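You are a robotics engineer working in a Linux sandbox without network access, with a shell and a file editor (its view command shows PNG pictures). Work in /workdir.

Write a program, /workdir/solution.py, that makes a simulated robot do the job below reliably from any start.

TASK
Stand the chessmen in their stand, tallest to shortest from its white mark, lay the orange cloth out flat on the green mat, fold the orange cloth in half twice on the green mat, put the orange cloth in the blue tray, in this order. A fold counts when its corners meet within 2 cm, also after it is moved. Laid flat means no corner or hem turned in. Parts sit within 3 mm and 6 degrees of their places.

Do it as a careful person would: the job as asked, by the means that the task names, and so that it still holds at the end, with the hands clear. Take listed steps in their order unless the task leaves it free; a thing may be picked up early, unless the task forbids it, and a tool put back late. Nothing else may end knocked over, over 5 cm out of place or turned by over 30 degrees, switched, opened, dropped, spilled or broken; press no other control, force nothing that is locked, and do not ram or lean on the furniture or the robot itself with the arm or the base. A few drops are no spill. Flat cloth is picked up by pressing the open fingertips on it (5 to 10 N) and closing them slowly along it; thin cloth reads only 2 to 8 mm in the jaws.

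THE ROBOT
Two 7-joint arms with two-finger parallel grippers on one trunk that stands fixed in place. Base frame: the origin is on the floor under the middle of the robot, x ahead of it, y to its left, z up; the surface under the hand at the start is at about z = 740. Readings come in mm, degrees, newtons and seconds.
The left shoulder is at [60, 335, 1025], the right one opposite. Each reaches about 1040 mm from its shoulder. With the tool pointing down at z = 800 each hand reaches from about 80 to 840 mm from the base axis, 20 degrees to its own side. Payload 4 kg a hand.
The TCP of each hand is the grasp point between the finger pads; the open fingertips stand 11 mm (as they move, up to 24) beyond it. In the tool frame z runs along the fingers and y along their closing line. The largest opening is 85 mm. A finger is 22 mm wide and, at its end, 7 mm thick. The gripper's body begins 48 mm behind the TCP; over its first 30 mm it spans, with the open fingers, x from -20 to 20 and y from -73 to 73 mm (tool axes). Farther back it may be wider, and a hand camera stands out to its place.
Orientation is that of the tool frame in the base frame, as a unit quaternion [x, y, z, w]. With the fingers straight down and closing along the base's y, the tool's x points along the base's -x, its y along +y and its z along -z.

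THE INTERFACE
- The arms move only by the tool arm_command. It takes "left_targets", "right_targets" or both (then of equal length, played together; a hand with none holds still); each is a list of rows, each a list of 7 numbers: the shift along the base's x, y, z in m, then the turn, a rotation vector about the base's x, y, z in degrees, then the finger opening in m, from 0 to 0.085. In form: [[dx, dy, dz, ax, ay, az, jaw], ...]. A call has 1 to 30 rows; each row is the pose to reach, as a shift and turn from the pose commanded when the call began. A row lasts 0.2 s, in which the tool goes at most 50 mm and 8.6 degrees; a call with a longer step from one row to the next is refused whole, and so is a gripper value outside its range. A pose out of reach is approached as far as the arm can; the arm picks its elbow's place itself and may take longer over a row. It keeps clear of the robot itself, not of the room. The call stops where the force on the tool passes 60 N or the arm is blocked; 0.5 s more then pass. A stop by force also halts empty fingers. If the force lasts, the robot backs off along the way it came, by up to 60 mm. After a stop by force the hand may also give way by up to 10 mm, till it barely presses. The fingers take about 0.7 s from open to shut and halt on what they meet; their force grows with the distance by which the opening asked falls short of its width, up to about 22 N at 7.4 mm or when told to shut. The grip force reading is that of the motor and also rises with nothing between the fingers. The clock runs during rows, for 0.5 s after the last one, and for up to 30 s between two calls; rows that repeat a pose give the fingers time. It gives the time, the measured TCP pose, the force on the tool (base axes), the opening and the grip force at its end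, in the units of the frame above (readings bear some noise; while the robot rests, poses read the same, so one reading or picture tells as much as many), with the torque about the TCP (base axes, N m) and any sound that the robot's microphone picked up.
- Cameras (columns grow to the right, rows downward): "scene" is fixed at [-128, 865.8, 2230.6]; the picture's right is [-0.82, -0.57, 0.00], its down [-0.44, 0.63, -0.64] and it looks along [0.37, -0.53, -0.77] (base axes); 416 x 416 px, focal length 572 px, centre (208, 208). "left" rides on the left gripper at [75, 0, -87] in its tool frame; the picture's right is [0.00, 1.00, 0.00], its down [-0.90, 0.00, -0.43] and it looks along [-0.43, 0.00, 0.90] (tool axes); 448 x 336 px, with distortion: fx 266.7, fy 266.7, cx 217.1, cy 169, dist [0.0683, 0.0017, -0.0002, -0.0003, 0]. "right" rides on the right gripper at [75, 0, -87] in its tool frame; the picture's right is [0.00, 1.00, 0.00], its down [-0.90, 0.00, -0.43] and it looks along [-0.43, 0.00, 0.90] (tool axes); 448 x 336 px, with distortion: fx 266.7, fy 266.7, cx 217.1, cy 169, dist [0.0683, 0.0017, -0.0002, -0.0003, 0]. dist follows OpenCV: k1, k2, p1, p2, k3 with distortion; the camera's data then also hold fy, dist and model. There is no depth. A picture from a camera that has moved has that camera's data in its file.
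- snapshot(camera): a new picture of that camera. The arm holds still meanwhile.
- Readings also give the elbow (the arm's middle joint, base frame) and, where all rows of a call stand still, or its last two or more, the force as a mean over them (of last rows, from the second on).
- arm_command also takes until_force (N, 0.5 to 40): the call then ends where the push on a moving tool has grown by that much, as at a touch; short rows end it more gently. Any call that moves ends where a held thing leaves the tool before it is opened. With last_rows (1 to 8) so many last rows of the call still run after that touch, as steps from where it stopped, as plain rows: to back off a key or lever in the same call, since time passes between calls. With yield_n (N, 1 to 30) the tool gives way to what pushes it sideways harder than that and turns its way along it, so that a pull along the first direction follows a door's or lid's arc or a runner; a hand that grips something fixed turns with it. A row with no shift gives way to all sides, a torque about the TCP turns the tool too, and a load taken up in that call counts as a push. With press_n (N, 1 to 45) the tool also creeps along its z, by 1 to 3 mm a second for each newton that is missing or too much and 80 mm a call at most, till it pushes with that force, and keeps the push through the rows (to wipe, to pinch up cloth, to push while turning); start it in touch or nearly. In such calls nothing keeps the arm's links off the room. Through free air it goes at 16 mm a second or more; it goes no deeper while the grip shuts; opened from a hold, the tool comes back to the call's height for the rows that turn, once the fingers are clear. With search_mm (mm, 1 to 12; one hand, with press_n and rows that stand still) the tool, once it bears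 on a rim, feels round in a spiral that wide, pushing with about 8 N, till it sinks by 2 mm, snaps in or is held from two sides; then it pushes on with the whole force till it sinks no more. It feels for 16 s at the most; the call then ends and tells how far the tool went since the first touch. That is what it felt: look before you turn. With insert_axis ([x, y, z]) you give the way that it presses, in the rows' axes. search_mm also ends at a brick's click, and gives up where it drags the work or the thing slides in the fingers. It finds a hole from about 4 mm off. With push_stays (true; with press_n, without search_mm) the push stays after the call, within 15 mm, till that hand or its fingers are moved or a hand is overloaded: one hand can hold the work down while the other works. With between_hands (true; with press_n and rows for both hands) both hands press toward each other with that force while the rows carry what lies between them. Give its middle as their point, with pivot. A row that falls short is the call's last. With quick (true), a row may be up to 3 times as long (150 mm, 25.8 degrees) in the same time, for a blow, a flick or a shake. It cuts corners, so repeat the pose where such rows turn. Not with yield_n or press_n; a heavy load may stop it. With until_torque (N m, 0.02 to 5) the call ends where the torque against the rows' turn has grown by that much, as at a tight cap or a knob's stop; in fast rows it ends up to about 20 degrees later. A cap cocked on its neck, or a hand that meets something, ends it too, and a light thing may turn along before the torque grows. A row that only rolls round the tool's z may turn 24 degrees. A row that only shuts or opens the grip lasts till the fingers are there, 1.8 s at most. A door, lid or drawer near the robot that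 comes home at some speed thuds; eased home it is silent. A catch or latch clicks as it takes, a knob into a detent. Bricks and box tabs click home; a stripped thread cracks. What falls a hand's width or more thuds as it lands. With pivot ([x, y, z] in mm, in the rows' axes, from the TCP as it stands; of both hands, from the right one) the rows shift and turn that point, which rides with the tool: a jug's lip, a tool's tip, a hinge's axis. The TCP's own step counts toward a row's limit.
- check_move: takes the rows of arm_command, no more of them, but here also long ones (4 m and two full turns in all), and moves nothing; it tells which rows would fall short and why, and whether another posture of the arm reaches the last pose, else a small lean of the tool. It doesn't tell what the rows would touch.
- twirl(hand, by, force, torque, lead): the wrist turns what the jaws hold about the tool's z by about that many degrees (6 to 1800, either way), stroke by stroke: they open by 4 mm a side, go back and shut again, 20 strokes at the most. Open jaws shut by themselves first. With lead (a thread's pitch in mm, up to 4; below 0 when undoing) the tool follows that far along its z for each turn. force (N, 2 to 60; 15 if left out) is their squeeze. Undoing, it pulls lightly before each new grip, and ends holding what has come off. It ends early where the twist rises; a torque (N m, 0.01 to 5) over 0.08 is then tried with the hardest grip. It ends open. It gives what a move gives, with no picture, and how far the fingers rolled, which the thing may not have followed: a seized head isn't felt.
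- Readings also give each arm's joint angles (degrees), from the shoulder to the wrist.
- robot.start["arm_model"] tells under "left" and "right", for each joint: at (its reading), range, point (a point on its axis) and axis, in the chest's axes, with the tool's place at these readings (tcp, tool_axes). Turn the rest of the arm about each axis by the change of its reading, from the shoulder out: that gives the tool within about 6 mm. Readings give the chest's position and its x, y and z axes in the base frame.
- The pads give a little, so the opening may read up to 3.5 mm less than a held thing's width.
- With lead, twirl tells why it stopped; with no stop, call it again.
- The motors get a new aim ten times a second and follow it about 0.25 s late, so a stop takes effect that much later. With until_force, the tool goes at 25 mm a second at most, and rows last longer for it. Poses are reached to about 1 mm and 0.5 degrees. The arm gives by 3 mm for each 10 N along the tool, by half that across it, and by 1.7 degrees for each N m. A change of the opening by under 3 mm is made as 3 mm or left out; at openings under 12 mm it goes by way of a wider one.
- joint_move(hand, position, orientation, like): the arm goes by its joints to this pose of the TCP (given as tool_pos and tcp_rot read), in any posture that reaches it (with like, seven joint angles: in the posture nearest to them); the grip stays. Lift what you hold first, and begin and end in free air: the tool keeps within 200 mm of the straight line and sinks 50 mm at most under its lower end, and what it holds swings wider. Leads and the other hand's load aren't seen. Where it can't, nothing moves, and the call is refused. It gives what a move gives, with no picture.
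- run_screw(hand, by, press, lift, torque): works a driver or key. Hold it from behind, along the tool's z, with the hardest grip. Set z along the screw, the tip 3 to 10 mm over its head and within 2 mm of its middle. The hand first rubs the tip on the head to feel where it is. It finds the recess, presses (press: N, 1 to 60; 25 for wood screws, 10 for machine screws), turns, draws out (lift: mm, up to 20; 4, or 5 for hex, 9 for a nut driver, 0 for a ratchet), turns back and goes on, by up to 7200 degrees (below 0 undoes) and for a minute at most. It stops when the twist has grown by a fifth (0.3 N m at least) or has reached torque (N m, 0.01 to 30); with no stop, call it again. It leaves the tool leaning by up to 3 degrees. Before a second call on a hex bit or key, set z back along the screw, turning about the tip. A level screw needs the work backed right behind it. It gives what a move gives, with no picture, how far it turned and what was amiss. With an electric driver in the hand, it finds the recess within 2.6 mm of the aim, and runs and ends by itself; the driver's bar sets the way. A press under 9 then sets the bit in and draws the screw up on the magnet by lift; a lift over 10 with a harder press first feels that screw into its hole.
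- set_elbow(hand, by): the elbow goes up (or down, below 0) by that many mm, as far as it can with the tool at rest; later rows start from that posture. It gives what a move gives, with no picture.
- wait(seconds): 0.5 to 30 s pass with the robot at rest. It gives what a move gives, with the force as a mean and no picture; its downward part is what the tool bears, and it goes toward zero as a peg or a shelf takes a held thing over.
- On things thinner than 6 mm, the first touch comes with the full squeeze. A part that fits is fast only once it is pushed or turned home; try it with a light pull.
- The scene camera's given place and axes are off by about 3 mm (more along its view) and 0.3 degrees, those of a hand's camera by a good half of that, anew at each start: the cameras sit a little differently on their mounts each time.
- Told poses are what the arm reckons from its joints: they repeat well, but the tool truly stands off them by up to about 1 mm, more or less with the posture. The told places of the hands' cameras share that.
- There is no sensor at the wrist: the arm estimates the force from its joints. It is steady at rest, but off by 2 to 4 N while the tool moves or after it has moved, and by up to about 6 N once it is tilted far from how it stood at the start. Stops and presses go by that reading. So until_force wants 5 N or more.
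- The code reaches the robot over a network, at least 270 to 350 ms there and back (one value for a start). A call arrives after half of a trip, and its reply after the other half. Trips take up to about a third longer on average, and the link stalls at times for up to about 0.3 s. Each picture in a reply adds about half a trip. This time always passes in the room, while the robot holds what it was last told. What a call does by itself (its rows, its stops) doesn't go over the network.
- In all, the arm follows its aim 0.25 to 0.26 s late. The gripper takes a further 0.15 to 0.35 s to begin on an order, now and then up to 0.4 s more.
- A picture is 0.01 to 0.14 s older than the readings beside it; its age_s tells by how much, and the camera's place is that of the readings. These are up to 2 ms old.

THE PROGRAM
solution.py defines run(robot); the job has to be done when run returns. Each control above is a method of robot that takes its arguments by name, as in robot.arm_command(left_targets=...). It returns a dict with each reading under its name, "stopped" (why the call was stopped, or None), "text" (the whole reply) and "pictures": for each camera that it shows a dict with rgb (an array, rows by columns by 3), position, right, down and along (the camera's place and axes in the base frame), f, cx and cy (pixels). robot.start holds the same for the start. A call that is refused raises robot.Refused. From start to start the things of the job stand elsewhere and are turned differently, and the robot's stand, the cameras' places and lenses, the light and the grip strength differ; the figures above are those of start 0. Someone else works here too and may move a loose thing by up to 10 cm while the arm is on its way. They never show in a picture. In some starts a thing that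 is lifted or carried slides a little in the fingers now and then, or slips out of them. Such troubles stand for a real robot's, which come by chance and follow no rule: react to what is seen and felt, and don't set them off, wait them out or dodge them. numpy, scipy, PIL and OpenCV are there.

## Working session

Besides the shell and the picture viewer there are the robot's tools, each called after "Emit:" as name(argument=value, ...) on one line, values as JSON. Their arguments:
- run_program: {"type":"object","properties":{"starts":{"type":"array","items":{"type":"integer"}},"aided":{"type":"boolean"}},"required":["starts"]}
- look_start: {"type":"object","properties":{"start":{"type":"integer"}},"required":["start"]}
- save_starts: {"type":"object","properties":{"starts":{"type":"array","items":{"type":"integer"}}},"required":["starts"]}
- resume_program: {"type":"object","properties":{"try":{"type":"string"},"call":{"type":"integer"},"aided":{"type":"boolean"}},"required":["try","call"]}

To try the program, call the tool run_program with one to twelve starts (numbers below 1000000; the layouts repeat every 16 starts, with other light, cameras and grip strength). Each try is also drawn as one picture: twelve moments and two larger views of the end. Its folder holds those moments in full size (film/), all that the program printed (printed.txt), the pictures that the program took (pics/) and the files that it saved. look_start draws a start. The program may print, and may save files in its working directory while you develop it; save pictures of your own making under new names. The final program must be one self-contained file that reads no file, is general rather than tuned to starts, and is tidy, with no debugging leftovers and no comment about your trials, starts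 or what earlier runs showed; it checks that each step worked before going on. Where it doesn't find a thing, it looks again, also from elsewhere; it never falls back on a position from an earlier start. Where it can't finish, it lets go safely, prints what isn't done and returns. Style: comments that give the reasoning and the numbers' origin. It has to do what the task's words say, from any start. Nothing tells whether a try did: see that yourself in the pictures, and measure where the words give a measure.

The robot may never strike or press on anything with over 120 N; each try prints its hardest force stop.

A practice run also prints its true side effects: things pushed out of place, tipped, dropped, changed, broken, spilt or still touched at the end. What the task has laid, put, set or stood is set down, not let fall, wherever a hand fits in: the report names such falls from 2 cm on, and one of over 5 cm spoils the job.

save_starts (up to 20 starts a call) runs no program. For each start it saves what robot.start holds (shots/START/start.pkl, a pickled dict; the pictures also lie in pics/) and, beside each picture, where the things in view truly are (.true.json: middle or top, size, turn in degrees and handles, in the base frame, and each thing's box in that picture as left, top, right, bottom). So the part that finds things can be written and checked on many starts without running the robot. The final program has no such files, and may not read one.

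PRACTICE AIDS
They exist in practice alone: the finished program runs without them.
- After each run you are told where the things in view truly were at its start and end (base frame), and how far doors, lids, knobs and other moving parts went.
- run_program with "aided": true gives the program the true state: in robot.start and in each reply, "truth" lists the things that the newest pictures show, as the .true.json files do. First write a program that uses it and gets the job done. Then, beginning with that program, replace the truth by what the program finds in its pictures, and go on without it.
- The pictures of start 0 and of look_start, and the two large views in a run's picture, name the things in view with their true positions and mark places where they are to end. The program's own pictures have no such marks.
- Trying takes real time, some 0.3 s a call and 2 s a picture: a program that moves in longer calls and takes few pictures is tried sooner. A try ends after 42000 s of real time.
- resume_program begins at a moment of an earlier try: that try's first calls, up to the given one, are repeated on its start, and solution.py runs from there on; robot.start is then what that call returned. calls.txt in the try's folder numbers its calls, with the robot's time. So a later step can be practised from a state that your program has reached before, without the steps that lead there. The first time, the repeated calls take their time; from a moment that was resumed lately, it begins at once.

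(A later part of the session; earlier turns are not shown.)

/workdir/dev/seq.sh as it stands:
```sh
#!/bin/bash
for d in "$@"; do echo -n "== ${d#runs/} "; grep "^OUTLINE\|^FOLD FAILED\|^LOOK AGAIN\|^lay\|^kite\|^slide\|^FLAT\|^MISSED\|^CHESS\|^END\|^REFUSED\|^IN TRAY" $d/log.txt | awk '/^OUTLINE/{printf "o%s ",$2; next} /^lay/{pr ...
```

Emit:
run_program(starts=[160,161,162,163,164,165,166,167,168,169,170,171])

```text
start 160: the program ran to its end; ended at 801 s after 377 calls; force stops 0; side effects: none; picture: runs/130_start160/film.png
truly, at the start (base frame, mm): walnut display stand middle [554.0, 265.0, 750.0], turned -87.0 degrees; brass king middle [433.0, 175.0, 780.0], turned -81.0 degrees; brass queen middle [381.0, 147.0, 775.0], turned 129.0 degrees; brass bishop middle [622.0, 199.0, 770.0], turned -60.0 degrees; brass rook middle [492.0, 254.0, 765.0], turned 3.0 degrees; brass pawn middle [489.0, 160.0, 761.0], turned -56.0 degrees; brass pawn middle [449.0, 334.0, 761.0], turned 17.0 degrees; orange cloth middle [748.0, -396.0, 759.0], its own corners [[668.0, -360.0, 741.0], [669.0, -449.0, 754.0], [839.0, -385.0, 751.0], [753.0, -307.0, 746.0]], 31% lying open; green mat top [512.0, -80.0, 744.0], turned 90.0 degrees; blue tray top [483.0, -405.0, 744.0], turned 93.0 degrees; chessmen leaflet middle [786.0, 220.0, 873.0], turned -90.0 degrees; blue tray middle [483.0, -405.0, 752.0], turned -87.0 degrees
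truly, at the end (base frame, mm): walnut display stand middle [554.0, 265.0, 750.0], turned -87.0 degrees; brass king middle [549.0, 371.0, 792.0], turned -68.0 degrees; brass queen middle [551.0, 328.0, 787.0], turned 140.0 degrees; brass bishop middle [553.0, 286.0, 782.0], turned -47.0 degrees; brass rook middle [555.0, 245.0, 777.0], turned 14.0 degrees; brass pawn middle [559.0, 161.0, 773.0], turned -43.0 degrees; brass pawn middle [558.0, 203.0, 773.0], turned 27.0 degrees; orange cloth middle [480.0, -407.0, 748.0], its own corners [[405.0, -340.0, 747.0], [410.0, -339.0, 748.0], [409.0, -347.0, 751.0], [406.0, -343.0, 745.0]], 27% lying open; blue tray top [483.0, -405.0, 744.0], turned 93.0 degrees; blue tray middle [483.0, -405.0, 752.0], turned -87.0 degrees
Looking again: the cloth isn't where it was.
Looking again: the cloth isn't where it was.
All done.

start 161: the program ran to its end; ended at 888 s after 402 calls; force stops 0; side effects: none; picture: runs/130_start161/film.png
truly, at the start (base frame, mm): walnut display stand middle [588.0, 250.0, 750.0], turned -93.0 degrees; brass king middle [432.0, 146.0, 780.0], turned -103.0 degrees; brass queen middle [446.0, 99.0, 775.0], turned 20.0 degrees; brass bishop middle [511.0, 252.0, 770.0], turned 147.0 degrees; brass rook middle [691.0, 120.0, 765.0], turned 0.0 degrees; brass pawn middle [395.0, 243.0, 761.0], turned -156.0 degrees; brass pawn middle [639.0, 93.0, 761.0], turned 7.0 degrees; orange cloth middle [746.0, -413.0, 760.0], its own corners [[632.0, -375.0, 763.0], [663.0, -449.0, 753.0], [861.0, -411.0, 741.0], [727.0, -330.0, 754.0]], 29% lying open; green mat top [562.0, -130.0, 744.0], turned 90.0 degrees; blue tray top [492.0, -479.0, 744.0], turned 97.0 degrees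; blue tray middle [492.0, -479.0, 752.0], turned -83.0 degrees; chessmen leaflet middle [836.0, 170.0, 873.0], turned -90.0 degrees
truly, at the end (base frame, mm): walnut display stand middle [588.0, 250.0, 750.0], turned -93.0 degrees; brass king middle [594.0, 355.0, 792.0], turned -94.0 degrees; brass queen middle [592.0, 313.0, 787.0], turned 24.0 degrees; brass bishop middle [590.0, 271.0, 782.0], turned 151.0 degrees; brass rook middle [588.0, 229.0, 777.0], turned 7.0 degrees; brass pawn middle [585.0, 188.0, 773.0], turned -151.0 degrees; brass pawn middle [583.0, 146.0, 773.0], turned 15.0 degrees; orange cloth middle [499.0, -472.0, 748.0], its own corners [[431.0, -399.0, 747.0], [434.0, -396.0, 747.0], [432.0, -398.0, 748.0], [432.0, -404.0, 745.0]], 26% lying open; blue tray top [492.0, -479.0, 744.0], turned 97.0 degrees; blue tray middle [492.0, -479.0, 752.0], turned -83.0 degrees
truly, parts that move: brown carton right top flap turns from 90 (shut) to 0 (open) degrees: -0 at the start, -0 to -0 on the way, -0 at the end
All done.

start 162: the program ran to its end; ended at 790 s after 372 calls; force stops 0; side effects: none; picture: runs/130_start162/film.png
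truly, at the start (base frame, mm): walnut display stand middle [564.0, 392.0, 750.0], turned -107.0 degrees; brass king middle [429.0, 331.0, 780.0], turned -112.0 degrees; brass queen middle [379.0, 227.0, 775.0], turned -27.0 degrees; brass bishop middle [470.0, 264.0, 770.0], turned 26.0 degrees; brass rook middle [381.0, 335.0, 765.0], turned -32.0 degrees; brass pawn middle [333.0, 231.0, 761.0], turned 56.0 degrees; brass pawn middle [425.0, 479.0, 761.0], turned -101.0 degrees; orange cloth middle [726.0, -320.0, 758.0], its own corners [[649.0, -271.0, 743.0], [640.0, -360.0, 753.0], [825.0, -323.0, 743.0], [736.0, -219.0, 743.0]], 32% lying open; green mat top [512.0, 20.0, 744.0], turned 90.0 degrees; blue tray top [431.0, -339.0, 744.0], turned 94.0 degrees; blue tray middle [431.0, -339.0, 752.0], turned -86.0 degrees; chessmen leaflet middle [786.0, 320.0, 873.0], turned -90.0 degrees
truly, at the end (base frame, mm): walnut display stand middle [564.0, 392.0, 750.0], turned -107.0 degrees; brass king middle [596.0, 493.0, 792.0], turned -120.0 degrees; brass queen middle [583.0, 452.0, 787.0], turned -30.0 degrees; brass bishop middle [570.0, 413.0, 782.0], turned 14.0 degrees; brass rook middle [558.0, 372.0, 777.0], turned -42.0 degrees; brass pawn middle [545.0, 333.0, 773.0], turned 47.0 degrees; brass pawn middle [533.0, 292.0, 773.0], turned -108.0 degrees; orange cloth middle [430.0, -333.0, 748.0], its own corners [[356.0, -274.0, 745.0], [359.0, -270.0, 753.0], [354.0, -266.0, 749.0], [359.0, -268.0, 746.0]], 27% lying open; green mat top [512.0, 20.0, 744.0], turned 90.0 degrees; blue tray top [431.0, -339.0, 744.0], turned 94.0 degrees; blue tray middle [431.0, -339.0, 752.0], turned -86.0 degrees
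truly, parts that move: brown carton right top flap turns from 90 (shut) to 0 (open) degrees: -0 at the start, -0 to -0 on the way, -0 at the end
All done.

start 163: the program ran to its end; ended at 1436 s after 632 calls; force stops 0; side effects: none; picture: runs/130_start163/film.png
truly, at the start (base frame, mm): walnut display stand middle [556.0, 436.0, 750.0], turned 88.0 degrees; brass king middle [423.0, 389.0, 780.0], turned -68.0 degrees; brass queen middle [491.0, 298.0, 775.0], turned -144.0 degrees; brass bishop middle [433.0, 323.0, 770.0], turned 145.0 degrees; brass rook middle [494.0, 459.0, 765.0], turned 119.0 degrees; brass pawn middle [385.0, 316.0, 761.0], turned -42.0 degrees; brass pawn middle [375.0, 395.0, 761.0], turned 166.0 degrees; orange cloth middle [663.0, -273.0, 756.0], its own corners [[614.0, -178.0, 756.0], [564.0, -277.0, 741.0], [772.0, -310.0, 741.0], [747.0, -177.0, 741.0]], 38% lying open; green mat top [462.0, 70.0, 744.0], turned 90.0 degrees; blue tray top [413.0, -266.0, 744.0], turned 76.0 degrees; blue tray middle [413.0, -266.0, 752.0], turned -104.0 degrees; chessmen leaflet middle [736.0, 370.0, 873.0], turned -90.0 degrees
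truly, at the end (base frame, mm): walnut display stand middle [556.0, 436.0, 750.0], turned 88.0 degrees; brass king middle [552.0, 332.0, 792.0], turned -62.0 degrees; brass queen middle [554.0, 373.0, 787.0], turned -140.0 degrees; brass bishop middle [555.0, 415.0, 782.0], turned 151.0 degrees; brass rook middle [557.0, 457.0, 777.0], turned 127.0 degrees; brass pawn middle [561.0, 541.0, 773.0], turned -32.0 degrees; brass pawn middle [559.0, 499.0, 773.0], turned 173.0 degrees; orange cloth middle [406.0, -262.0, 748.0], its own corners [[350.0, -180.0, 746.0], [348.0, -185.0, 753.0], [352.0, -188.0, 745.0], [356.0, -176.0, 746.0]], 27% lying open; green mat top [462.0, 70.0, 744.0], turned 90.0 degrees; blue tray top [413.0, -266.0, 744.0], turned 76.0 degrees; blue tray middle [413.0, -266.0, 752.0], turned -104.0 degrees; chessmen leaflet middle [736.0, 370.0, 873.0], turned -90.0 degrees
Looking again: the cloth doesn't lie neatly folded.
All done.

start 164: the program ran to its end; ended at 777 s after 387 calls; force stops 0; side effects: none; picture: runs/130_start164/film.png
truly, at the start (base frame, mm): walnut display stand middle [528.0, 311.0, 750.0], turned -90.0 degrees; brass king middle [463.0, 319.0, 780.0], turned -123.0 degrees; brass queen middle [442.0, 188.0, 775.0], turned 179.0 degrees; brass bishop middle [415.0, 465.0, 770.0], turned 173.0 degrees; brass rook middle [634.0, 236.0, 765.0], turned 156.0 degrees; brass pawn middle [340.0, 376.0, 761.0], turned -86.0 degrees; brass pawn middle [399.0, 210.0, 761.0], turned 177.0 degrees; orange cloth middle [715.0, -356.0, 758.0], its own corners [[630.0, -298.0, 755.0], [624.0, -395.0, 753.0], [807.0, -354.0, 741.0], [764.0, -252.0, 741.0]], 32% lying open; green mat top [512.0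, -30.0, 744.0], turned 90.0 degrees; blue tray top [466.0, -359.0, 744.0], turned 103.0 degrees; blue tray middle [466.0, -359.0, 752.0], turned -77.0 degrees; chessmen leaflet middle [786.0, 270.0, 873.0], turned -90.0 degrees
truly, at the end (base frame, mm): walnut display stand middle [529.0, 311.0, 750.0], turned -90.0 degrees; brass king middle [528.0, 416.0, 792.0], turned -111.0 degrees; brass queen middle [529.0, 374.0, 787.0], turned -150.0 degrees; brass bishop middle [529.0, 332.0, 782.0], turned -171.0 degrees; brass rook middle [529.0, 290.0, 777.0], turned 165.0 degrees; brass pawn middle [529.0, 206.0, 773.0], turned -75.0 degrees; brass pawn middle [529.0, 248.0, 773.0], turned -172.0 degrees; orange cloth middle [474.0, -353.0, 748.0], its own corners [[401.0, -289.0, 752.0], [401.0, -286.0, 748.0], [400.0, -290.0, 747.0], [401.0, -294.0, 745.0]], 27% lying open; green mat top [512.0, -30.0, 744.0], turned 90.0 degrees; blue tray top [466.0, -359.0, 744.0], turned 103.0 degrees; blue tray middle [466.0, -359.0, 752.0], turned -77.0 degrees; red tape gun middle [408.0, 747.0, 769.0], turned 5.0 degrees
All done.

start 165: the program ran to its end; ended at 2424 s after 1080 calls; force stops 0; side effects: none; picture: runs/130_start165/film.png
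truly, at the start (base frame, mm): walnut display stand middle [575.0, 412.0, 750.0], turned 126.0 degrees; brass king middle [404.0, 340.0, 780.0], turned -64.0 degrees; brass queen middle [375.0, 219.0, 775.0], turned -119.0 degrees; brass bishop middle [447.0, 363.0, 770.0], turned 130.0 degrees; brass rook middle [355.0, 346.0, 765.0], turned -19.0 degrees; brass pawn middle [415.0, 408.0, 761.0], turned -140.0 degrees; brass pawn middle [352.0, 430.0, 761.0], turned 103.0 degrees; orange cloth middle [680.0, -332.0, 759.0], its own corners [[620.0, -261.0, 742.0], [585.0, -353.0, 752.0], [784.0, -364.0, 741.0], [721.0, -239.0, 741.0]], 33% lying open; green mat top [512.0, 20.0, 744.0], turned 90.0 degrees; blue tray top [443.0, -307.0, 744.0], turned 103.0 degrees; chessmen leaflet middle [786.0, 320.0, 873.0], turned -90.0 degrees; blue tray middle [443.0, -307.0, 752.0], turned -77.0 degrees
truly, at the end (base frame, mm): walnut display stand middle [574.0, 413.0, 750.0], turned 126.0 degrees; brass king middle [635.0, 328.0, 792.0], turned 26.0 degrees; brass queen middle [611.0, 362.0, 787.0], turned -76.0 degrees; brass bishop middle [587.0, 396.0, 782.0], turned 178.0 degrees; brass rook middle [562.0, 430.0, 777.0], turned 29.0 degrees; brass pawn middle [513.0, 499.0, 773.0], turned -92.0 degrees; brass pawn middle [537.0, 464.0, 773.0], turned 150.0 degrees; orange cloth middle [386.0, -261.0, 748.0], its own corners [[314.0, -190.0, 749.0], [325.0, -202.0, 751.0], [312.0, -197.0, 745.0], [314.0, -192.0, 747.0]], 26% lying open; green mat top [512.0, 20.0, 744.0], turned 90.0 degrees; blue tray top [390.0, -260.0, 744.0], turned 90.0 degrees; blue tray middle [390.0, -260.0, 752.0], turned -90.0 degrees
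Looking again: the cloth doesn't lie neatly folded.
Looking again: there is no room beside the right hand.
Looking again: there is no room beside the right hand.
Looking again: there is no room beside the right hand.
Looking again: the cloth isn't where it was.
Looking again: the cloth doesn't lie neatly folded.
All done.

start 166: the program ran to its end; ended at 2483 s after 1136 calls; force stops 0; side effects: none; picture: runs/130_start166/film.png
truly, at the start (base frame, mm): walnut display stand middle [638.0, 326.0, 750.0], turned -91.0 degrees; brass king middle [523.0, 223.0, 780.0], turned -88.0 degrees; brass queen middle [444.0, 397.0, 775.0], turned 146.0 degrees; brass bishop middle [723.0, 190.0, 770.0], turned -25.0 degrees; brass rook middle [546.0, 325.0, 765.0], turned 95.0 degrees; brass pawn middle [461.0, 261.0, 761.0], turned 45.0 degrees; brass pawn middle [699.0, 392.0, 761.0], turned -19.0 degrees; orange cloth middle [808.0, -362.0, 758.0], its own corners [[738.0, -312.0, 744.0], [715.0, -395.0, 756.0], [905.0, -367.0, 742.0], [885.0, -251.0, 741.0]], 34% lying open; green mat top [612.0, -30.0, 744.0], turned 90.0 degrees; blue tray top [559.0, -392.0, 744.0], turned 71.0 degrees; blue tray middle [559.0, -392.0, 752.0], turned -109.0 degrees
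truly, at the end (base frame, mm): walnut display stand middle [638.0, 326.0, 750.0], turned -91.0 degrees; brass king middle [641.0, 431.0, 792.0], turned -81.0 degrees; brass queen middle [640.0, 389.0, 787.0], turned 152.0 degrees; brass bishop middle [639.0, 347.0, 782.0], turned -16.0 degrees; brass rook middle [637.0, 305.0, 777.0], turned 104.0 degrees; brass pawn middle [636.0, 264.0, 773.0], turned -66.0 degrees; orange cloth middle [604.0, -46.0, 745.0], its own corners [[448.0, 93.0, 751.0], [464.0, -202.0, 745.0], [762.0, -185.0, 746.0], [731.0, 95.0, 766.0]], 100% lying open; green mat top [612.0, -30.0, 744.0], turned 90.0 degrees; blue tray top [559.0, -392.0, 744.0], turned 71.0 degrees; blue tray middle [559.0, -392.0, 752.0], turned -109.0 degrees
Looking again: the cloth isn't all on the mat.
Looking again: the cloth isn't all on the mat.
Looking again: the cloth isn't all on the mat.
Looking again: the cloth isn't all on the mat.
Looking again: the cloth isn't all on the mat.
Looking again: the cloth isn't all on the mat.
Looking again: the cloth isn't all on the mat.
Looking again: the cloth doesn't lie neatly folded.
Looking again: the cloth isn't all on the mat.
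Gave up: time
Not done: lay the cloth out flat; fold the cloth twice; put the cloth in the tray

start 167: the program ran to its end; ended at 727 s after 345 calls; force stops 0; side effects: none; picture: runs/130_start167/film.png
truly, at the start (base frame, mm): walnut display stand middle [632.0, 274.0, 750.0], turned 83.0 degrees; brass king middle [460.0, 176.0, 780.0], turned -68.0 degrees; brass queen middle [510.0, 408.0, 775.0], turned -110.0 degrees; brass bishop middle [389.0, 122.0, 770.0], turned -43.0 degrees; brass rook middle [338.0, 299.0, 765.0], turned 0.0 degrees; brass pawn middle [520.0, 131.0, 761.0], turned -164.0 degrees; brass pawn middle [480.0, 282.0, 761.0], turned 21.0 degrees; orange cloth middle [754.0, -445.0, 756.0], its own corners [[665.0, -385.0, 741.0], [659.0, -484.0, 741.0], [867.0, -455.0, 741.0], [746.0, -358.0, 742.0]], 35% lying open; green mat top [512.0, -80.0, 744.0], turned 90.0 degrees; blue tray top [448.0, -380.0, 744.0], turned 88.0 degrees; chessmen leaflet middle [786.0, 220.0, 873.0], turned -90.0 degrees; blue tray middle [448.0, -380.0, 752.0], turned -92.0 degrees
truly, at the end (base frame, mm): walnut display stand middle [632.0, 275.0, 750.0], turned 83.0 degrees; brass king middle [618.0, 171.0, 792.0], turned -67.0 degrees; brass queen middle [624.0, 212.0, 787.0], turned -106.0 degrees; brass bishop middle [630.0, 254.0, 782.0], turned -39.0 degrees; brass rook middle [635.0, 296.0, 777.0], turned 4.0 degrees; brass pawn middle [640.0, 337.0, 773.0], turned -160.0 degrees; brass pawn middle [646.0, 379.0, 773.0], turned 23.0 degrees; orange cloth middle [440.0, -371.0, 748.0], its own corners [[370.0, -310.0, 745.0], [370.0, -305.0, 759.0], [369.0, -300.0, 747.0], [372.0, -304.0, 746.0]], 27%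 lying open; green mat top [512.0, -80.0, 744.0], turned 90.0 degrees; blue tray top [448.0, -380.0, 744.0], turned 88.0 degrees; blue tray middle [448.0, -380.0, 752.0], turned -92.0 degrees; red tape gun middle [408.0, 697.0, 769.0], turned 5.0 degrees
All done.

start 168: the program ran to its end; ended at 2436 s after 1048 calls; force stops 0; side effects: none; picture: runs/130_start168/film.png
truly, at the start (base frame, mm): walnut display stand middle [565.0, 350.0, 750.0], turned -91.0 degrees; brass king middle [379.0, 285.0, 780.0], turned -96.0 degrees; brass queen middle [363.0, 244.0, 775.0], turned -61.0 degrees; brass bishop middle [420.0, 310.0, 770.0], turned 111.0 degrees; brass rook middle [359.0, 373.0, 765.0], turned 63.0 degrees; brass pawn middle [475.0, 353.0, 761.0], turned 70.0 degrees; brass pawn middle [467.0, 489.0, 761.0], turned 53.0 degrees; orange cloth middle [697.0, -311.0, 758.0], its own corners [[626.0, -257.0, 741.0], [607.0, -344.0, 754.0], [799.0, -300.0, 741.0], [676.0, -232.0, 744.0]], 28% lying open; green mat top [512.0, 20.0, 744.0], turned 90.0 degrees; blue tray top [438.0, -330.0, 744.0], turned 98.0 degrees; chessmen leaflet middle [786.0, 320.0, 873.0], turned -90.0 degrees; blue tray middle [438.0, -330.0, 752.0], turned -82.0 degrees
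truly, at the end (base frame, mm): walnut display stand middle [566.0, 350.0, 750.0], turned -91.0 degrees; brass king middle [569.0, 456.0, 792.0], turned 99.0 degrees; brass queen middle [568.0, 414.0, 787.0], turned -50.0 degrees; brass bishop middle [566.0, 372.0, 782.0], turned 124.0 degrees; brass rook middle [566.0, 330.0, 777.0], turned 71.0 degrees; brass pawn middle [564.0, 288.0, 773.0], turned 78.0 degrees; brass pawn middle [563.0, 246.0, 773.0], turned 57.0 degrees; orange cloth middle [507.0, 21.0, 746.0], its own corners [[655.0, -131.0, 749.0], [652.0, 166.0, 753.0], [363.0, 170.0, 745.0], [365.0, -100.0, 745.0]], 98% lying open; green mat top [512.0, 20.0, 744.0], turned 90.0 degrees; blue tray top [415.0, -297.0, 744.0], turned 99.0 degrees; blue tray middle [415.0, -297.0, 752.0], turned -81.0 degrees
Looking again: stopped in row 3 (left hand): the held thing left the tool; the commanded pose is now the measured one.
Looking again: there is no room beside the right hand.
Looking again: the cloth doesn't lie neatly folded.
Looking again: there is no room at the corner.
Looking again: the cloth doesn't lie neatly folded.
Looking again: the lower layer's hem wasn't taken.
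Gave up: time
Not done: lay the cloth out flat; fold the cloth twice; put the cloth in the tray

start 169: the program ran to its end; ended at 1036 s after 494 calls; force stops 0; side effects: none; picture: runs/130_start169/film.png
truly, at the start (base frame, mm): walnut display stand middle [566.0, 415.0, 750.0], turned -94.0 degrees; brass king middle [338.0, 311.0, 780.0], turned -101.0 degrees; brass queen middle [385.0, 500.0, 775.0], turned 99.0 degrees; brass bishop middle [388.0, 269.0, 770.0], turned -130.0 degrees; brass rook middle [436.0, 280.0, 765.0], turned 137.0 degrees; brass pawn middle [430.0, 342.0, 761.0], turned -76.0 degrees; brass pawn middle [488.0, 267.0, 761.0], turned -26.0 degrees; orange cloth middle [706.0, -273.0, 758.0], its own corners [[673.0, -188.0, 741.0], [610.0, -253.0, 754.0], [790.0, -327.0, 741.0], [776.0, -209.0, 745.0]], 29% lying open; green mat top [512.0, 70.0, 744.0], turned 90.0 degrees; blue tray top [437.0, -259.0, 744.0], turned 95.0 degrees; chessmen leaflet middle [786.0, 370.0, 873.0], turned -90.0 degrees; blue tray middle [437.0, -259.0, 752.0], turned -85.0 degrees
truly, at the end (base frame, mm): walnut display stand middle [567.0, 415.0, 750.0], turned -94.0 degrees; brass king middle [574.0, 520.0, 792.0], turned -96.0 degrees; brass queen middle [571.0, 478.0, 787.0], turned 109.0 degrees; brass bishop middle [568.0, 436.0, 782.0], turned -123.0 degrees; brass rook middle [565.0, 394.0, 777.0], turned 142.0 degrees; brass pawn middle [562.0, 353.0, 773.0], turned -60.0 degrees; brass pawn middle [560.0, 310.0, 773.0], turned 113.0 degrees; orange cloth middle [435.0, -261.0, 748.0], its own corners [[357.0, -203.0, 748.0], [361.0, -199.0, 757.0], [360.0, -197.0, 750.0], [360.0, -198.0, 749.0]],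 27% lying open; green mat top [512.0, 70.0, 744.0], turned 90.0 degrees; blue tray top [437.0, -259.0, 744.0], turned 95.0 degrees; blue tray middle [437.0, -259.0, 752.0], turned -85.0 degrees
Looking again: stopped in row 3 (left hand): the held thing left the tool; the commanded pose is now the measured one.
All done.

start 170: the program ran to its end; ended at 2456 s after 1017 calls; force stops 0; side effects: none; picture: runs/130_start170/film.png
truly, at the start (base frame, mm): walnut display stand middle [637.0, 287.0, 750.0], turned -81.0 degrees; brass king middle [475.0, 137.0, 780.0], turned -68.0 degrees; brass queen middle [476.0, 380.0, 775.0], turned 122.0 degrees; brass bishop middle [550.0, 230.0, 770.0], turned -24.0 degrees; brass rook middle [550.0, 143.0, 765.0], turned 138.0 degrees; brass pawn middle [481.0, 196.0, 761.0], turned 138.0 degrees; brass pawn middle [460.0, 331.0, 761.0], turned -12.0 degrees; orange cloth middle [835.0, -335.0, 758.0], its own corners [[755.0, -291.0, 749.0], [752.0, -386.0, 751.0], [935.0, -331.0, 741.0], [875.0, -206.0, 741.0]], 35% lying open; green mat top [612.0, -80.0, 744.0], turned 90.0 degrees; blue tray top [556.0, -390.0, 744.0], turned 85.0 degrees; chessmen leaflet middle [886.0, 220.0, 873.0], turned -90.0 degrees; blue tray middle [556.0, -390.0, 752.0], turned -95.0 degrees
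truly, at the end (base frame, mm): walnut display stand middle [637.0, 288.0, 750.0], turned -81.0 degrees; brass king middle [622.0, 391.0, 792.0], turned -51.0 degrees; brass queen middle [627.0, 350.0, 787.0], turned 137.0 degrees; brass bishop middle [634.0, 308.0, 782.0], turned -4.0 degrees; brass rook middle [640.0, 267.0, 777.0], turned 158.0 degrees; brass pawn middle [647.0, 226.0, 773.0], turned 155.0 degrees; brass pawn middle [652.0, 184.0, 773.0], turned 0.0 degrees; orange cloth middle [658.0, -112.0, 755.0], its own corners [[554.0, -19.0, 753.0], [636.0, -108.0, 745.0], [798.0, -270.0, 745.0], [611.0, -134.0, 745.0]], 41% lying open; green mat top [612.0, -80.0, 744.0], turned 90.0 degrees; blue tray top [556.0, -390.0, 744.0], turned 85.0 degrees; blue tray middle [556.0, -390.0, 752.0], turned -95.0 degrees
Looking again: the cloth isn't in the fingers.
Looking again: the cloth isn't all on the mat.
Looking again: the arms would meet.
Looking again: the arms would meet.
Looking again: the arms would meet.
Looking again: the arms would meet.
Looking again: there is no room beside the right hand.
Gave up: time
Not done: lay the cloth out flat; fold the cloth twice; put the cloth in the tray

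start 171: the program ran to its end; ended at 1332 s after 585 calls; force stops 0; side effects: none; picture: runs/130_start171/film.png
truly, at the start (base frame, mm): walnut display stand middle [602.0, 321.0, 750.0], turned -92.0 degrees; brass king middle [528.0, 257.0, 780.0], turned -113.0 degrees; brass queen middle [675.0, 309.0, 775.0], turned 61.0 degrees; brass bishop middle [497.0, 357.0, 770.0], turned 107.0 degrees; brass rook middle [509.0, 404.0, 765.0], turned -150.0 degrees; brass pawn middle [488.0, 209.0, 761.0], turned 68.0 degrees; brass pawn middle [432.0, 379.0, 761.0], turned 122.0 degrees; orange cloth middle [775.0, -300.0, 757.0], its own corners [[711.0, -237.0, 744.0], [679.0, -324.0, 754.0], [867.0, -311.0, 741.0], [822.0, -199.0, 742.0]], 32% lying open; green mat top [562.0, -30.0, 744.0], turned 90.0 degrees; blue tray top [511.0, -360.0, 744.0], turned 94.0 degrees; blue tray middle [511.0, -360.0, 752.0], turned -86.0 degrees
truly, at the end (base frame, mm): walnut display stand middle [603.0, 321.0, 750.0], turned -92.0 degrees; brass king middle [606.0, 426.0, 792.0], turned -109.0 degrees; brass queen middle [605.0, 384.0, 787.0], turned 69.0 degrees; brass bishop middle [604.0, 342.0, 782.0], turned 114.0 degrees; brass rook middle [601.0, 300.0, 777.0], turned -143.0 degrees; brass pawn middle [600.0, 258.0, 773.0], turned 76.0 degrees; brass pawn middle [599.0, 216.0, 773.0], turned 132.0 degrees; orange cloth middle [502.0, -352.0, 748.0], its own corners [[426.0, -299.0, 745.0], [427.0, -291.0, 750.0], [425.0, -290.0, 748.0], [425.0, -290.0, 745.0]], 26% lying open; green mat top [562.0, -30.0, 744.0], turned 90.0 degrees; blue tray top [511.0, -360.0, 744.0], turned 94.0 degrees; blue tray middle [511.0, -360.0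, 752.0], turned -86.0 degrees
Looking again: the cloth doesn't lie neatly folded.
All done.
```

```bash
cd /workdir && bash dev/seq.sh runs/130_start1{60,61,62,63,64,65,66,67,68,69,70,71}
```

```text
== 130_start160 [CHESS 217.60] o0.30 [LOOK AGAIN the cloth isn't where it was] o0.30 [LOOK AGAIN the cloth isn't where it was] o0.30 K o0.54 lay169 o0.98 sssso0.99 FLAT527 [IN TRAY [-73.5 -81.9] [74.5 72. ] -0.22] [END 800.50] 
== 130_start161 [CHESS 225.10] o0.28 K o0.51 lay210 o0.39 smiss K o0.56 lay201 o0.98 sssso0.99 FLAT635 [IN TRAY [-71.8 -81.7] [92.8 88. ] -8.60] [END 887.90] 
== 130_start162 [CHESS 251.70] o0.30 K o0.53 lay181 o0.68 lay213 o0.97 sssso0.99 FLAT531 [IN TRAY [-71.5 -73.9] [75.6 80.4] 0.13] [END 790.20] 
== 130_start163 [CHESS 226.40] o0.35 miss K o0.50 lay212 o0.96 sssso0.98 FLAT473 [FOLD FAILED the cloth doesn't lie neatly folded 682.70] [LOOK AGAIN the cloth doesn't lie neatly folded] o0.27 K miss K miss o0.57 lay199 o0.77 lay177 o0.93 lay189 o0.92 lay208 o0.97 sssso0.98 FLAT1126 [IN TRAY [-82.9 -81.5] [73.2 79.8] 4.13] [END 1436.20] 
== 130_start164 [CHESS 279.00] o0.30 miss miss K o0.59 lay192 o0.96 sssso0.99 FLAT536 [IN TRAY [-69.8 -84.1] [97.9 86.1] -8.71] [END 777.00] 
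== 130_start165 [CHESS 278.60] o0.31 K o0.60 lay202 o0.98 sssso0.99 FLAT515 [FOLD FAILED the cloth doesn't lie neatly folded 725.40] [LOOK AGAIN the cloth doesn't lie neatly folded] o0.27 sK [LOOK AGAIN there is no room beside the right hand] o0.28 sK [LOOK AGAIN there is no room beside the right hand] o0.28 sK [LOOK AGAIN there is no room beside the right hand] o0.27 s[LOOK AGAIN the cloth isn't where it was] o0.27 sK o0.43 lay243 o0.98 sssso0.93 lay201 o0.82 lay208 o0.95 sssso0.99 lay202 o0.97 sssso0.98 lay200 o0.93 lay202 o0.97 sssso1.00 FLAT1700 [FOLD FAILED the cloth doesn't lie neatly folded 1928.40] [LOOK AGAIN the cloth doesn't lie neatly folded] o0.27 sK o0.50 lay183 o0.93 sssso0.98 FLAT2177 [IN TRAY [-76.8 -80.9] [72.8 73.9] 1.48] [END 2423.80] 
== 130_start166 [CHESS 239.20] o0.32 K o0.55 lay208 [LOOK AGAIN the cloth isn't all on the mat] o0.76 lay200 [LOOK AGAIN the cloth isn't all on the mat] o0.81 lay198 [LOOK AGAIN the cloth isn't all on the mat] o0.91 lay175 o0.92 lay189 [LOOK AGAIN the cloth isn't all on the mat] o0.92 lay198 o0.97 sssso0.99 lay198 o0.89 lay198 o0.99 ssss[LOOK AGAIN the cloth isn't all on the mat] o0.99 lay200 o0.88 lay202 o0.99 sssso1.00 lay198 o0.88 lay229 o0.98 sssso1.00 lay202 o0.91 lay200 o0.98 ssss[LOOK AGAIN the cloth isn't all on the mat] o1.00 lay202 o0.95 lay201 o0.90 lay199 [LOOK AGAIN the cloth isn't all on the mat] o0.97 lay192 o0.97 sssso1.00 FLAT1809 [FOLD FAILED the cloth doesn't lie neatly folded 1992.10] [LOOK AGAIN the cloth doesn't lie neatly folded] o0.27 sK o0.40 K [LOOK AGAIN the cloth isn't all on the mat] o0.66 lay208 o0.95 sssso0.97 lay200 o0.97 ssss[END 2482.70] 
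== 130_start167 [CHESS 231.50] o0.34 K o0.55 lay219 o0.99 sssso1.00 FLAT465 [IN TRAY [-81.5 -77. ] [75.9 86.9] 4.77] [END 727.30] 
== 130_start168 [LOOK AGAIN stopped in row 3 (left hand): the held thing left the tool; the ] [CHESS 350.50] o0.26 K [LOOK AGAIN there is no room beside the right hand] o0.18 K o0.61 lay245 o0.69 lay197 o0.96 sssso0.99 FLAT720 [FOLD FAILED the cloth doesn't lie neatly folded 937.90] [LOOK AGAIN the cloth doesn't lie neatly folded] o0.25 s[LOOK AGAIN there is no room at the corner] o0.26 K K o0.46 K o0.29 lay205 o0.68 lay185 o0.97 sssso0.99 lay199 o0.99 sssso1.00 FLAT1486 [FOLD FAILED the cloth doesn't lie neatly folded 1649.70] [LOOK AGAIN the cloth doesn't lie neatly folded] o0.27 sK o0.61 K o0.46 lay200 o0.74 lay188 o0.96 sssso0.99 FLAT2048 [FOLD FAILED the lower layer's hem wasn't taken 2136.10] [LOOK AGAIN the lower layer's hem wasn't taken] o0.49 lay200 o0.47 K o0.48 lay215 o0.86 lay197 o0.86 lay198 [END 2435.70] 
== 130_start169 [LOOK AGAIN stopped in row 3 (left hand): the held thing left the tool; the ] [CHESS 376.10] o0.28 K K miss o0.58 lay213 o0.94 sssso0.97 lay198 o0.98 sssso0.99 FLAT780 [IN TRAY [-73.4 -82.7] [75.5 71.1] 0.41] [END 1035.50] 
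== 130_start170 [CHESS 231.50] o0.34 K o0.55 miss K [LOOK AGAIN the cloth isn't in the fingers] o0.32 sK o0.62 lay199 o0.94 sssso0.96 lay201 o0.92 lay200 o0.91 lay204 o0.95 lay199 o0.88 lay168 o0.70 lay222 o0.76 lay173 o0.82 K o0.31 sK o0.66 K o0.31 lay220 o0.62 K o0.49 lay258 [LOOK AGAIN the cloth isn't all on the mat] o0.56 miss miss [LOOK AGAIN the arms would meet] o0.52 [LOOK AGAIN the arms would meet] o0.50 [LOOK AGAIN the arms would meet] o0.49 [LOOK AGAIN the arms would meet] o0.49 K o0.62 K o0.31 smiss K o0.46 K o0.30 sK [LOOK AGAIN there is no room beside the right hand] o0.24 sK o0.32 lay190 o0.67 K [END 2455.80] 
== 130_start171 [CHESS 228.70] o0.30 K o0.50 lay187 o0.94 sssso0.98 FLAT478 [FOLD FAILED the cloth doesn't lie neatly folded 693.60] [LOOK AGAIN the cloth doesn't lie neatly folded] o0.25 K o0.37 sK o0.61 lay223 o0.91 lay205 o0.95 sssso0.98 FLAT1082 [IN TRAY [-80.5 -75.1] [72.2 81.8] 3.06] [END 1331.40] 
```

```bash
cd /workdir && for d in runs/130_start1{60,61,62,63,64,65,66,67,68,69,71}; do echo "== $d $(grep '^mat' $d/log.txt)"; grep "^JUDGE\|^FOLD FAILED\|^GAPS\|^plain" $d/log.txt | cut -c1-75 | sed 's/ None$//' | awk '/^GAPS/{printf "G%s,%s ",$3,$4; next} /^plain/{printf "(plain %s %s) ",$4,$5; next} {printf "%s ",$0} /^FOLD/{print ""}' ; echo; done
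```

```text
== runs/130_start160 mat [[510. -78.] 0.20] leaflet [[688. 224.] 0.00]
JUDGE [3.93 1.99] [148. 296.] 0.00 (plain 0.98 0) G26.2,26.8 G13.8,14.5 G14.5,13.5 JUDGE [5.75] [151.3 154.7] -1.64 (plain 0.97 0) JUDGE [6.45] [148.2 153.7] 3.18 (plain 0.97 0) 
== runs/130_start161 mat [[558.5 -128.5] 0.00] leaflet [[744. 176.] 0.00]
JUDGE [3.85 3.48] [148. 296.] 0.00 (plain 0.98 0) G30.5,30.8 G16.,15.8 G16.5,15.2 JUDGE [4.06] [151.7 152.4] -3.69 (plain 0.97 0) JUDGE [3.80] [150.6 152.3] -2.00 (plain 0.97 0) 
== runs/130_start162 mat [[511.5 20. ] 0.20] leaflet [[688. 324.] 0.00]
JUDGE [3.09 3.40] [147. 300.] 0.00 (plain 0.99 0) G24.8,25.5 G13.5,13.8 G13.2,12.8 JUDGE [11.58] [150. 153.9] -3.60 (plain 0.97 0) JUDGE [5.68] [147. 154.3] 4.33 (plain 0.97 0) 
== runs/130_start163 mat [[459. 70.] -0.20] leaflet [[636. 376.] 0.00]
JUDGE [3.90 3.33] [148. 299.] 0.00 (plain 0.99 0) G29.,28.5 G15.,14.5 G13.,12.2 JUDGE [6.33] [151.2 153.3] -2.99 (plain 0.97 0) JUDGE [27.60] [151.9 164.9] -9.46 (plain 0.93 0) JUDGE [26.73] [153. 165.7] -10.44 (plain 0.94 1) FOLD FAILED the cloth doesn't lie neatly folded 682.70 
JUDGE [3.01 3.72] [148.7 298.2] -0.21 (plain 0.98 0) G27.5,27.5 G16.8,16.8 G12.5,12.8 G13.2,12. JUDGE [11.85] [149.2 156.7] -1.19 (plain 0.95 0) JUDGE [7.29] [146.8 154.8] -9.87 (plain 0.97 0) 
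== runs/130_start164 mat [[510.5 -31.5] -0.20] leaflet [[688. 272.] 0.00]
JUDGE [4.96 2.73] [148.7 298.7] -0.61 (plain 0.97 0) G26.,25.8 G14.5,14. G14.8,13.8 JUDGE [5.87] [150.4 153.9] -4.17 (plain 0.97 0) JUDGE [3.67] [150.8 154.5] 4.29 (plain 0.96 0) 
== runs/130_start165 mat [[512. 19.5] 0.00] leaflet [[692. 328.] 0.00]
JUDGE [3.35 2.73] [148. 295.] 0.00 (plain 0.98 0) G29.5,29.8 G15.5,15.2 G15.2,14.8 JUDGE [8.79] [153.7 152.1] -2.51 (plain 0.96 0) JUDGE [40.84] [156.8 165.6] 11.67 (plain 0.90 117) JUDGE [40.60] [153.6 165.1] 11.31 (plain 0.91 117) FOLD FAILED the cloth doesn't lie neatly folded 725.40 
JUDGE [4.16 3.68] [147.3 296.6] 0.31 (plain 0.99 0) G28.,28.8 G14.8,14.8 G14.5,13. JUDGE [7.98] [152.9 154.7] -2.01 (plain 0.95 0) JUDGE [39.25] [156.6 162.3] 4.76 (plain 0.92 0) JUDGE [37.79] [155.7 162.1] 5.44 (plain 0.94 5) FOLD FAILED the cloth doesn't lie neatly folded 1928.40 
JUDGE [5.25 2.82] [150. 299.] 0.00 (plain 0.97 0) G28.,28. G15.2,15.2 G15.,15.5 JUDGE [8.53] [149.9 153. ] -1.85 (plain ] 0.97) JUDGE [15.06] [149.3 153.1] 1.68 (plain 0.96 13) 
== runs/130_start166 mat [[612. -31.5] 0.00] leaflet [[792. 268.] 0.00]
JUDGE [4.03 6.22] [148.8 299.1] -0.51 (plain 0.97 0) G30.,29.8 G17.8,17.8 G16.2,17. G15.8,16.8 G15.5,17.5 JUDGE [21.89] [150.3 166.6] -3.81 (plain 0.93 0) JUDGE [25.30] [148.7 166.6] -4.40 (plain 0.93 0) FOLD FAILED the cloth doesn't lie neatly folded 1992.10 

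== runs/130_start167 mat [[510.5 -77.5] 0.00] leaflet [[688. 224.] 0.00]
JUDGE [3.58 2.95] [149.1 302.4] -0.53 (plain 0.97 0) G26.5,27. G14.5,15. G13.8,13. JUDGE [5.40] [150.1 155.7] -4.37 (plain 0.98 0) JUDGE [3.43] [148.8 155.7] 2.17 (plain 0.97 0) 
== runs/130_start168 mat [[510. 19.5] 0.00] leaflet [[688. 324.] 0.00]
JUDGE [7.49 1.88] [146. 298.] 0.00 (plain 0.99 0) G25.5,26.2 G14.2,14.2 G13.5,13. JUDGE [13.83] [149.8 151.6] -3.47 (plain 0.97 0) JUDGE [34.16] [145.4 161.1] -2.51 (plain 0.91 5) JUDGE [37.18] [155. 160.] 0.00 (plain 0.89 0) FOLD FAILED the cloth doesn't lie neatly folded 937.90 
JUDGE [3.86 2.84] [146.9 296. ] 0.23 (plain ] 0.99) G25.8,26. G15.,15.5 G13.8,13.8 JUDGE [28.85] [163.6 154. ] 1.96 (plain ] 0.92) JUDGE [25.07] [163.6 153.7] 2.20 (plain 0.92 7) FOLD FAILED the cloth doesn't lie neatly folded 1649.70 
JUDGE [3.45 3.39] [150.6 300.2] 0.64 (plain 0.96 0) G26.2,26.2 G19.5,18. G20.,17.5 G19.5,16.2 FOLD FAILED the lower layer's hem wasn't taken 2136.10 

== runs/130_start169 mat [[510.5 68.5] -0.20] leaflet [[692. 376.] 0.00]
JUDGE [2.97 2.13] [147. 296.] -0.00 (plain 1.00 0) G28.8,29. G13.5,13.8 G14.2,13.8 JUDGE [7.74] [150. 152.3] -2.49 (plain 0.97 0) JUDGE [6.49] [149.4 153.2] 5.81 (plain 0.96 0) 
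== runs/130_start171 mat [[559. -32.5] 0.20] leaflet [[740. 268.] 0.00]
JUDGE [3.61 2.72] [147. 294.] 0.00 (plain 0.99 0) G25.8,26.2 G15.,15.8 G14.,13.2 JUDGE [5.92] [153.9 152.1] -3.37 (plain 0.95 0) JUDGE [21.32] [149.2 155. ] 2.96 (plain ] 0.95) JUDGE [23.42] [152.2 154.7] 3.72 (plain 0.94 0) FOLD FAILED the cloth doesn't lie neatly folded 693.60 
JUDGE [3.19 3.14] [146.6 291.3] 0.27 (plain 0.99 0) G25.,25. G15.2,15.2 G14.8,13.8 JUDGE [3.44] [148.8 152.5] -3.37 (plain 0.96 0) JUDGE [1.98] [146.2 152. ] 6.86 (plain ] 0.97) 
```

```bash
cd /workdir && grep "^OUTLINE\|^lay\|let go\|^MAP\|^ *>" runs/130_start166/log.txt | cut -c1-175 | head -70; cat dev/tile.py
```

```text
MAP 1 scan t276 open 0.32 [[[883 -253] 0.99 F ]] | None
OUTLINE 0.32 False
MAP 2 close t288 open 0.08 [[[885 -252] 0.99 F ] [[940 -293] 0.42 F ]] | None
MAP 3 scan t329 open 0.40 [[[533 20] 0.99 F ] [[629 -27] 0.19  ]] | None
  let go t363 l [639 76 867] y115 l8 F [-1.5 0.5 -0.5] w45.2 r [747 -164 865] y-65 l7 F [0.2 -0.3 0.8] w45.2
MAP 4 scan t379 open 0.55 [[[510 107] 0.99 F ] [[641 113] 0.84 F ] [[573 7] 0.59  ] [[722 -130] 0.40  ] [[641 57] 0.39  ]] | None
OUTLINE 0.55 False
lay True 208.81 [47.8 251.9] 2.11
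  let go t407 l [749 71 866] y90 l6 F [-0.9 0.1 -0.6] w45.2 r [751 -143 864] y-90 l3 F [2. 0.4 -0.9] w44.8
MAP 5 scan t422 open 0.77 [[[470 54] 0.99 F ] [[559 -223] 0.99 F ] [[723 -137] 0.56  ] [[471 54] 0.49 F ] [[711 99] 0.39  ]] | None
MAP 6 scan t452 open 0.76 [[[471 54] 0.99 F ] [[560 -223] 0.99 F ] [[782 -122] 0.99 F ] [[709 104] 0.40  ]] | None
OUTLINE 0.76 False
lay True 200.93 [47.7 48.4] 0.34
  let go t483 l [749 65 866] y90 l8 F [-1.8 0.9 -1.9] w45.2 r [750 -141 865] y-90 l6 F [1.4 1.1 0.6] w45.6
MAP 7 scan t499 open 0.82 [[[489 54] 0.99 F ] [[554 -231] 0.99 F ] [[719 -191] 0.71  ] [[729 104] 0.28  ]] | None
MAP 8 scan t525 open 0.81 [[[490 54] 0.99 F ] [[555 -231] 0.99 F ] [[718 -190] 0.73  ] [[728 102] 0.26  ] [[731 99] 0.17  ]] | None
OUTLINE 0.81 False
lay True 198.33 [47.4 48.8] 0.70
  let go t555 l [749 66 866] y90 l8 F [-0.7 1.2 -0.5] w44.8 r [750 -141 865] y-90 l5 F [0.7 -0.5 -0.1] w44.8
MAP 9 scan t570 open 0.91 [[[510 -210] 0.99 F ] [[767 100] 0.99 F ] [[481 81] 0.98 F ]] | None
MAP 10 scan t598 open 0.91 [[[509 -210] 0.99 F ] [[766 100] 0.99 F ] [[480 82] 0.89 F ]] | None
OUTLINE 0.91 [[265.6 290.6 287.1 264.8] [3. -7.7 1.5 -16.9] 1 13.38]
lay True 175.21 [48. 48.5] 0.22
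  let go t633 l [750 56 867] y90 l14 F [-1.2 1.1 -0.5] w45.2 r [749 -132 864] y-90 l13 F [0.5 1.5 -1.2] w44.8
MAP 11 scan t647 open 0.92 [[[463 99] 0.99 F ] [[476 -190] 0.99 F ] [[757 99] 0.97 F ] [[758 -178] 0.85 F ] [[756 97] 0.33 F ]] | None
OUTLINE 0.92 [[294.3 286.3 263.9 274.4] [2.4 4.2 -1.5 -10.5] 0 -21.00]
lay True 189.46 [48.5 48.6] 0.04
  let go t679 l [749 61 866] y90 l9 F [-1.8 1.3 -0.7] w45.2 r [750 -137 865] y-90 l7 F [-0.5 -0.1 0.4] w45.6
MAP 12 scan t693 open 0.93 [[[465 77] 0.99 F ] [[497 -212] 0.99 F ] [[755 109] 0.99 F ] [[751 -187] 0.67 F ] [[770 -160] 0.58 F ]] | None
MAP 13 scan t724 open 0.92 [[[465 78] 0.99 F ] [[497 -211] 0.99 F ] [[755 110] 0.99 F ] [[751 -186] 0.57 F ] [[769 -160] 0.55 F ]] | None
OUTLINE 0.92 [[295.5 288.3 254.6 285.1] [7.7 4.6 1.8 -5.3] 15 -0.53]
lay True 198.76 [48.2 48.5] 0.19
  let go t753 l [748 65 866] y90 l9 F [-0.2 0.8 -1.4] w44.8 r [750 -142 864] y-90 l6 F [0.5 -0.2 0.7] w45.2
MAP 14 scan t768 open 0.97 [[[469 106] 0.99 F ] [[760 107] 0.99 F ] [[761 -191] 0.99 F ]] | None
OUTLINE 0.97 [[294.2 284.8 291.7 290.3] [-0.4 6.6 11.4 5.3] 0 -21.00]
MAP 15 scan t840 open 0.99 [[[469 109] 0.99 F ] [[757 -193] 0.99 F ] [[763 105] 0.99 F ]] | None
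OUTLINE 0.99 [[296.1 293.4 296.2 291.8] [1.3 4.4 16.5 4.1] 0 -19.02]
lay True 198.23 [48.3 48.2] -0.06
  let go t870 l [748 65 866] y90 l7 F [-1. 1.1 -0.6] w45.2 r [750 -142 865] y-90 l4 F [1.1 -0.4 -0.2] w45.2
MAP 16 scan t884 open 0.89 [[[472 87] 0.99 F ] [[499 -209] 0.99 F ]] | None
OUTLINE 0.89 [[284. 293.5 257.6 257.1] [9.4 4.2 3. -2.6] 45 -2.40]
 > stopped in row 4 (right hand): the held thing left the tool; the commanded pose is now the measured one
lay True 198.57 [47.2 48.8] 0.79
  let go t909 l [749 66 865] y90 l7 F [-0.6 -0.5 -2. ] w45.2 r [750 -140 864] y-90 l5 F [0.5 0.9 -1.8] w45.2
MAP 17 scan t923 open 0.99 [[[467 110] 0.99 F ] [[760 -184] 0.99 F ] [[764 116] 0.99 F ]] | None
OUTLINE 0.99 [[297.7 283.7 291.6 293.3] [2.6 3.3 10.9 2.8] 0 -25.00]
MAP 18 scan t995 open 0.99 [[[468 114] 0.99 F ] [[761 -183] 0.99 F ] [[765 116] 0.99 F ]] | None
MAP 19 scan t1024 open 0.99 [[[467 114] 0.99 F ] [[761 -183] 0.99 F ] [[765 115] 0.99 F ]] | None
OUTLINE 0.99 [[297.8 288. 294.3 293.6] [3.2 2.9 12.8 4. ] 0 -24.00]
lay True 200.73 [47.7 48.6] 0.45
  let go t1054 l [749 66 866] y90 l9 F [0. 1.8 -2.1] w45.2 r [750 -142 865] y-90 l7 F [0.7 -0.2 -1.4] w44.8
MAP 20 scan t1069 open 0.88 [[[448 -164] 0.99 F ]] | None
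OUTLINE 0.88 [[268.4 295.9 297.7 271.4] [-1.2 24.6 3.7 12.6] 100 -14.76]
lay True 202.11 [47. 48.] 0.51
  let go t1098 l [748 66 865] y90 l7 F [-0.6 1.4 -2.3] w45.2 r [749 -141 864] y-90 l4 F [2.1 -0.9 -1.7] w44.8
MAP 21 scan t1112 open 0.99 [[[454 106] 0.99 F ] [[752 -189] 0.99 F ] [[755 108] 0.96 F ]] | None
OUTLINE 0.99 [[287. 288.3 297.9 294.4] [-4.4 3.1 13.6 4.2] 0 -22.00]
MAP 22 scan t1183 open 1.00 [[[458 110] 0.99 F ] [[753 -187] 0.99 F ] [[756 111] 0.99 F ]] | None
OUTLINE 1.00 [[294.5 292.7 297. 294.9] [0.6 4. 14.8 2.9] 0 -23.00]
lay True 198.00 [48.8 48.2] -0.28
  let go t1214 l [749 65 866] y90 l8 F [-2.2 1.7 -1.5] w45.2 r [750 -141 864] y-90 l5 F [1.3 0.1 -0.1] w45.2
MAP 23 scan t1228 open 0.88 [[[490 -210] 0.99 F ] [[475 88] 0.68 F ]] | None
OUTLINE 0.88 [[262.6 300.7 266.8 267.9] [11.5 6.8 1.9 -4.6] 103 -1.57]
 > stopped in row 3 (right hand): the held thing left the tool; the commanded pose is now the measured one
lay True 229.67 [23.4 48.6] 12.61
  let go t1252 l [748 90 866] y90 l4 F [-1. 1.1 -0.8] w44.8 r [749 -141 864] y-90 l2 F [0.8 0.3 -1.4] w45.2
MAP 24 scan t1267 open 0.98 [[[758 -190] 0.99 F ] [[480 118] 0.93 F ] [[773 102] 0.84 F ] [[482 119] 0.32 F ]] | None
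OUTLINE 0.98 [[292.3 291.8 294.6 290. ] [-7.2 10.4 12.1 6.3] 0 -11.02]
MAP 25 scan t1337 open 1.00 [[[476 118] 0.99 F ] [[757 -192] 0.99 F ] [[775 101] 0.89 F ]] | None
OUTLINE 1.00 [[296.4 291.8 296.9 293.4] [-5. 4.3 14.3 4.4] 0 -9.61]
import sys,cv2,numpy as np,os
# tile.py out cols scale files...
out,cols,sc=sys.argv[1],int(sys.argv[2]),float(sys.argv[3])
ims=[]
for f in sys.argv[4:]:
    im=cv2.imread(f); im=cv2.resize(im,None,fx=sc,fy=sc,interpolation=cv2.INTER_CUBIC if sc>1 else cv2.INTER_AREA)
    cv2.putText(im,os.path.basename(f)[:-4],(4,16),0,0.5,(0,255,255),1); ims.append(im)
H=max(i.shape[0] for i in ims); W=max(i.shape[1] for i in ims)
rows=(len(ims)+cols-1)//cols
o=np.zeros((rows*H,cols*W,3),np.uint8)
for k,i in enumerate(ims): o[k//cols*H:k//cols*H+i.shape[0],k%cols*W:k%cols*W+i.shape[1]]=i
cv2.imwrite(out,o)
```

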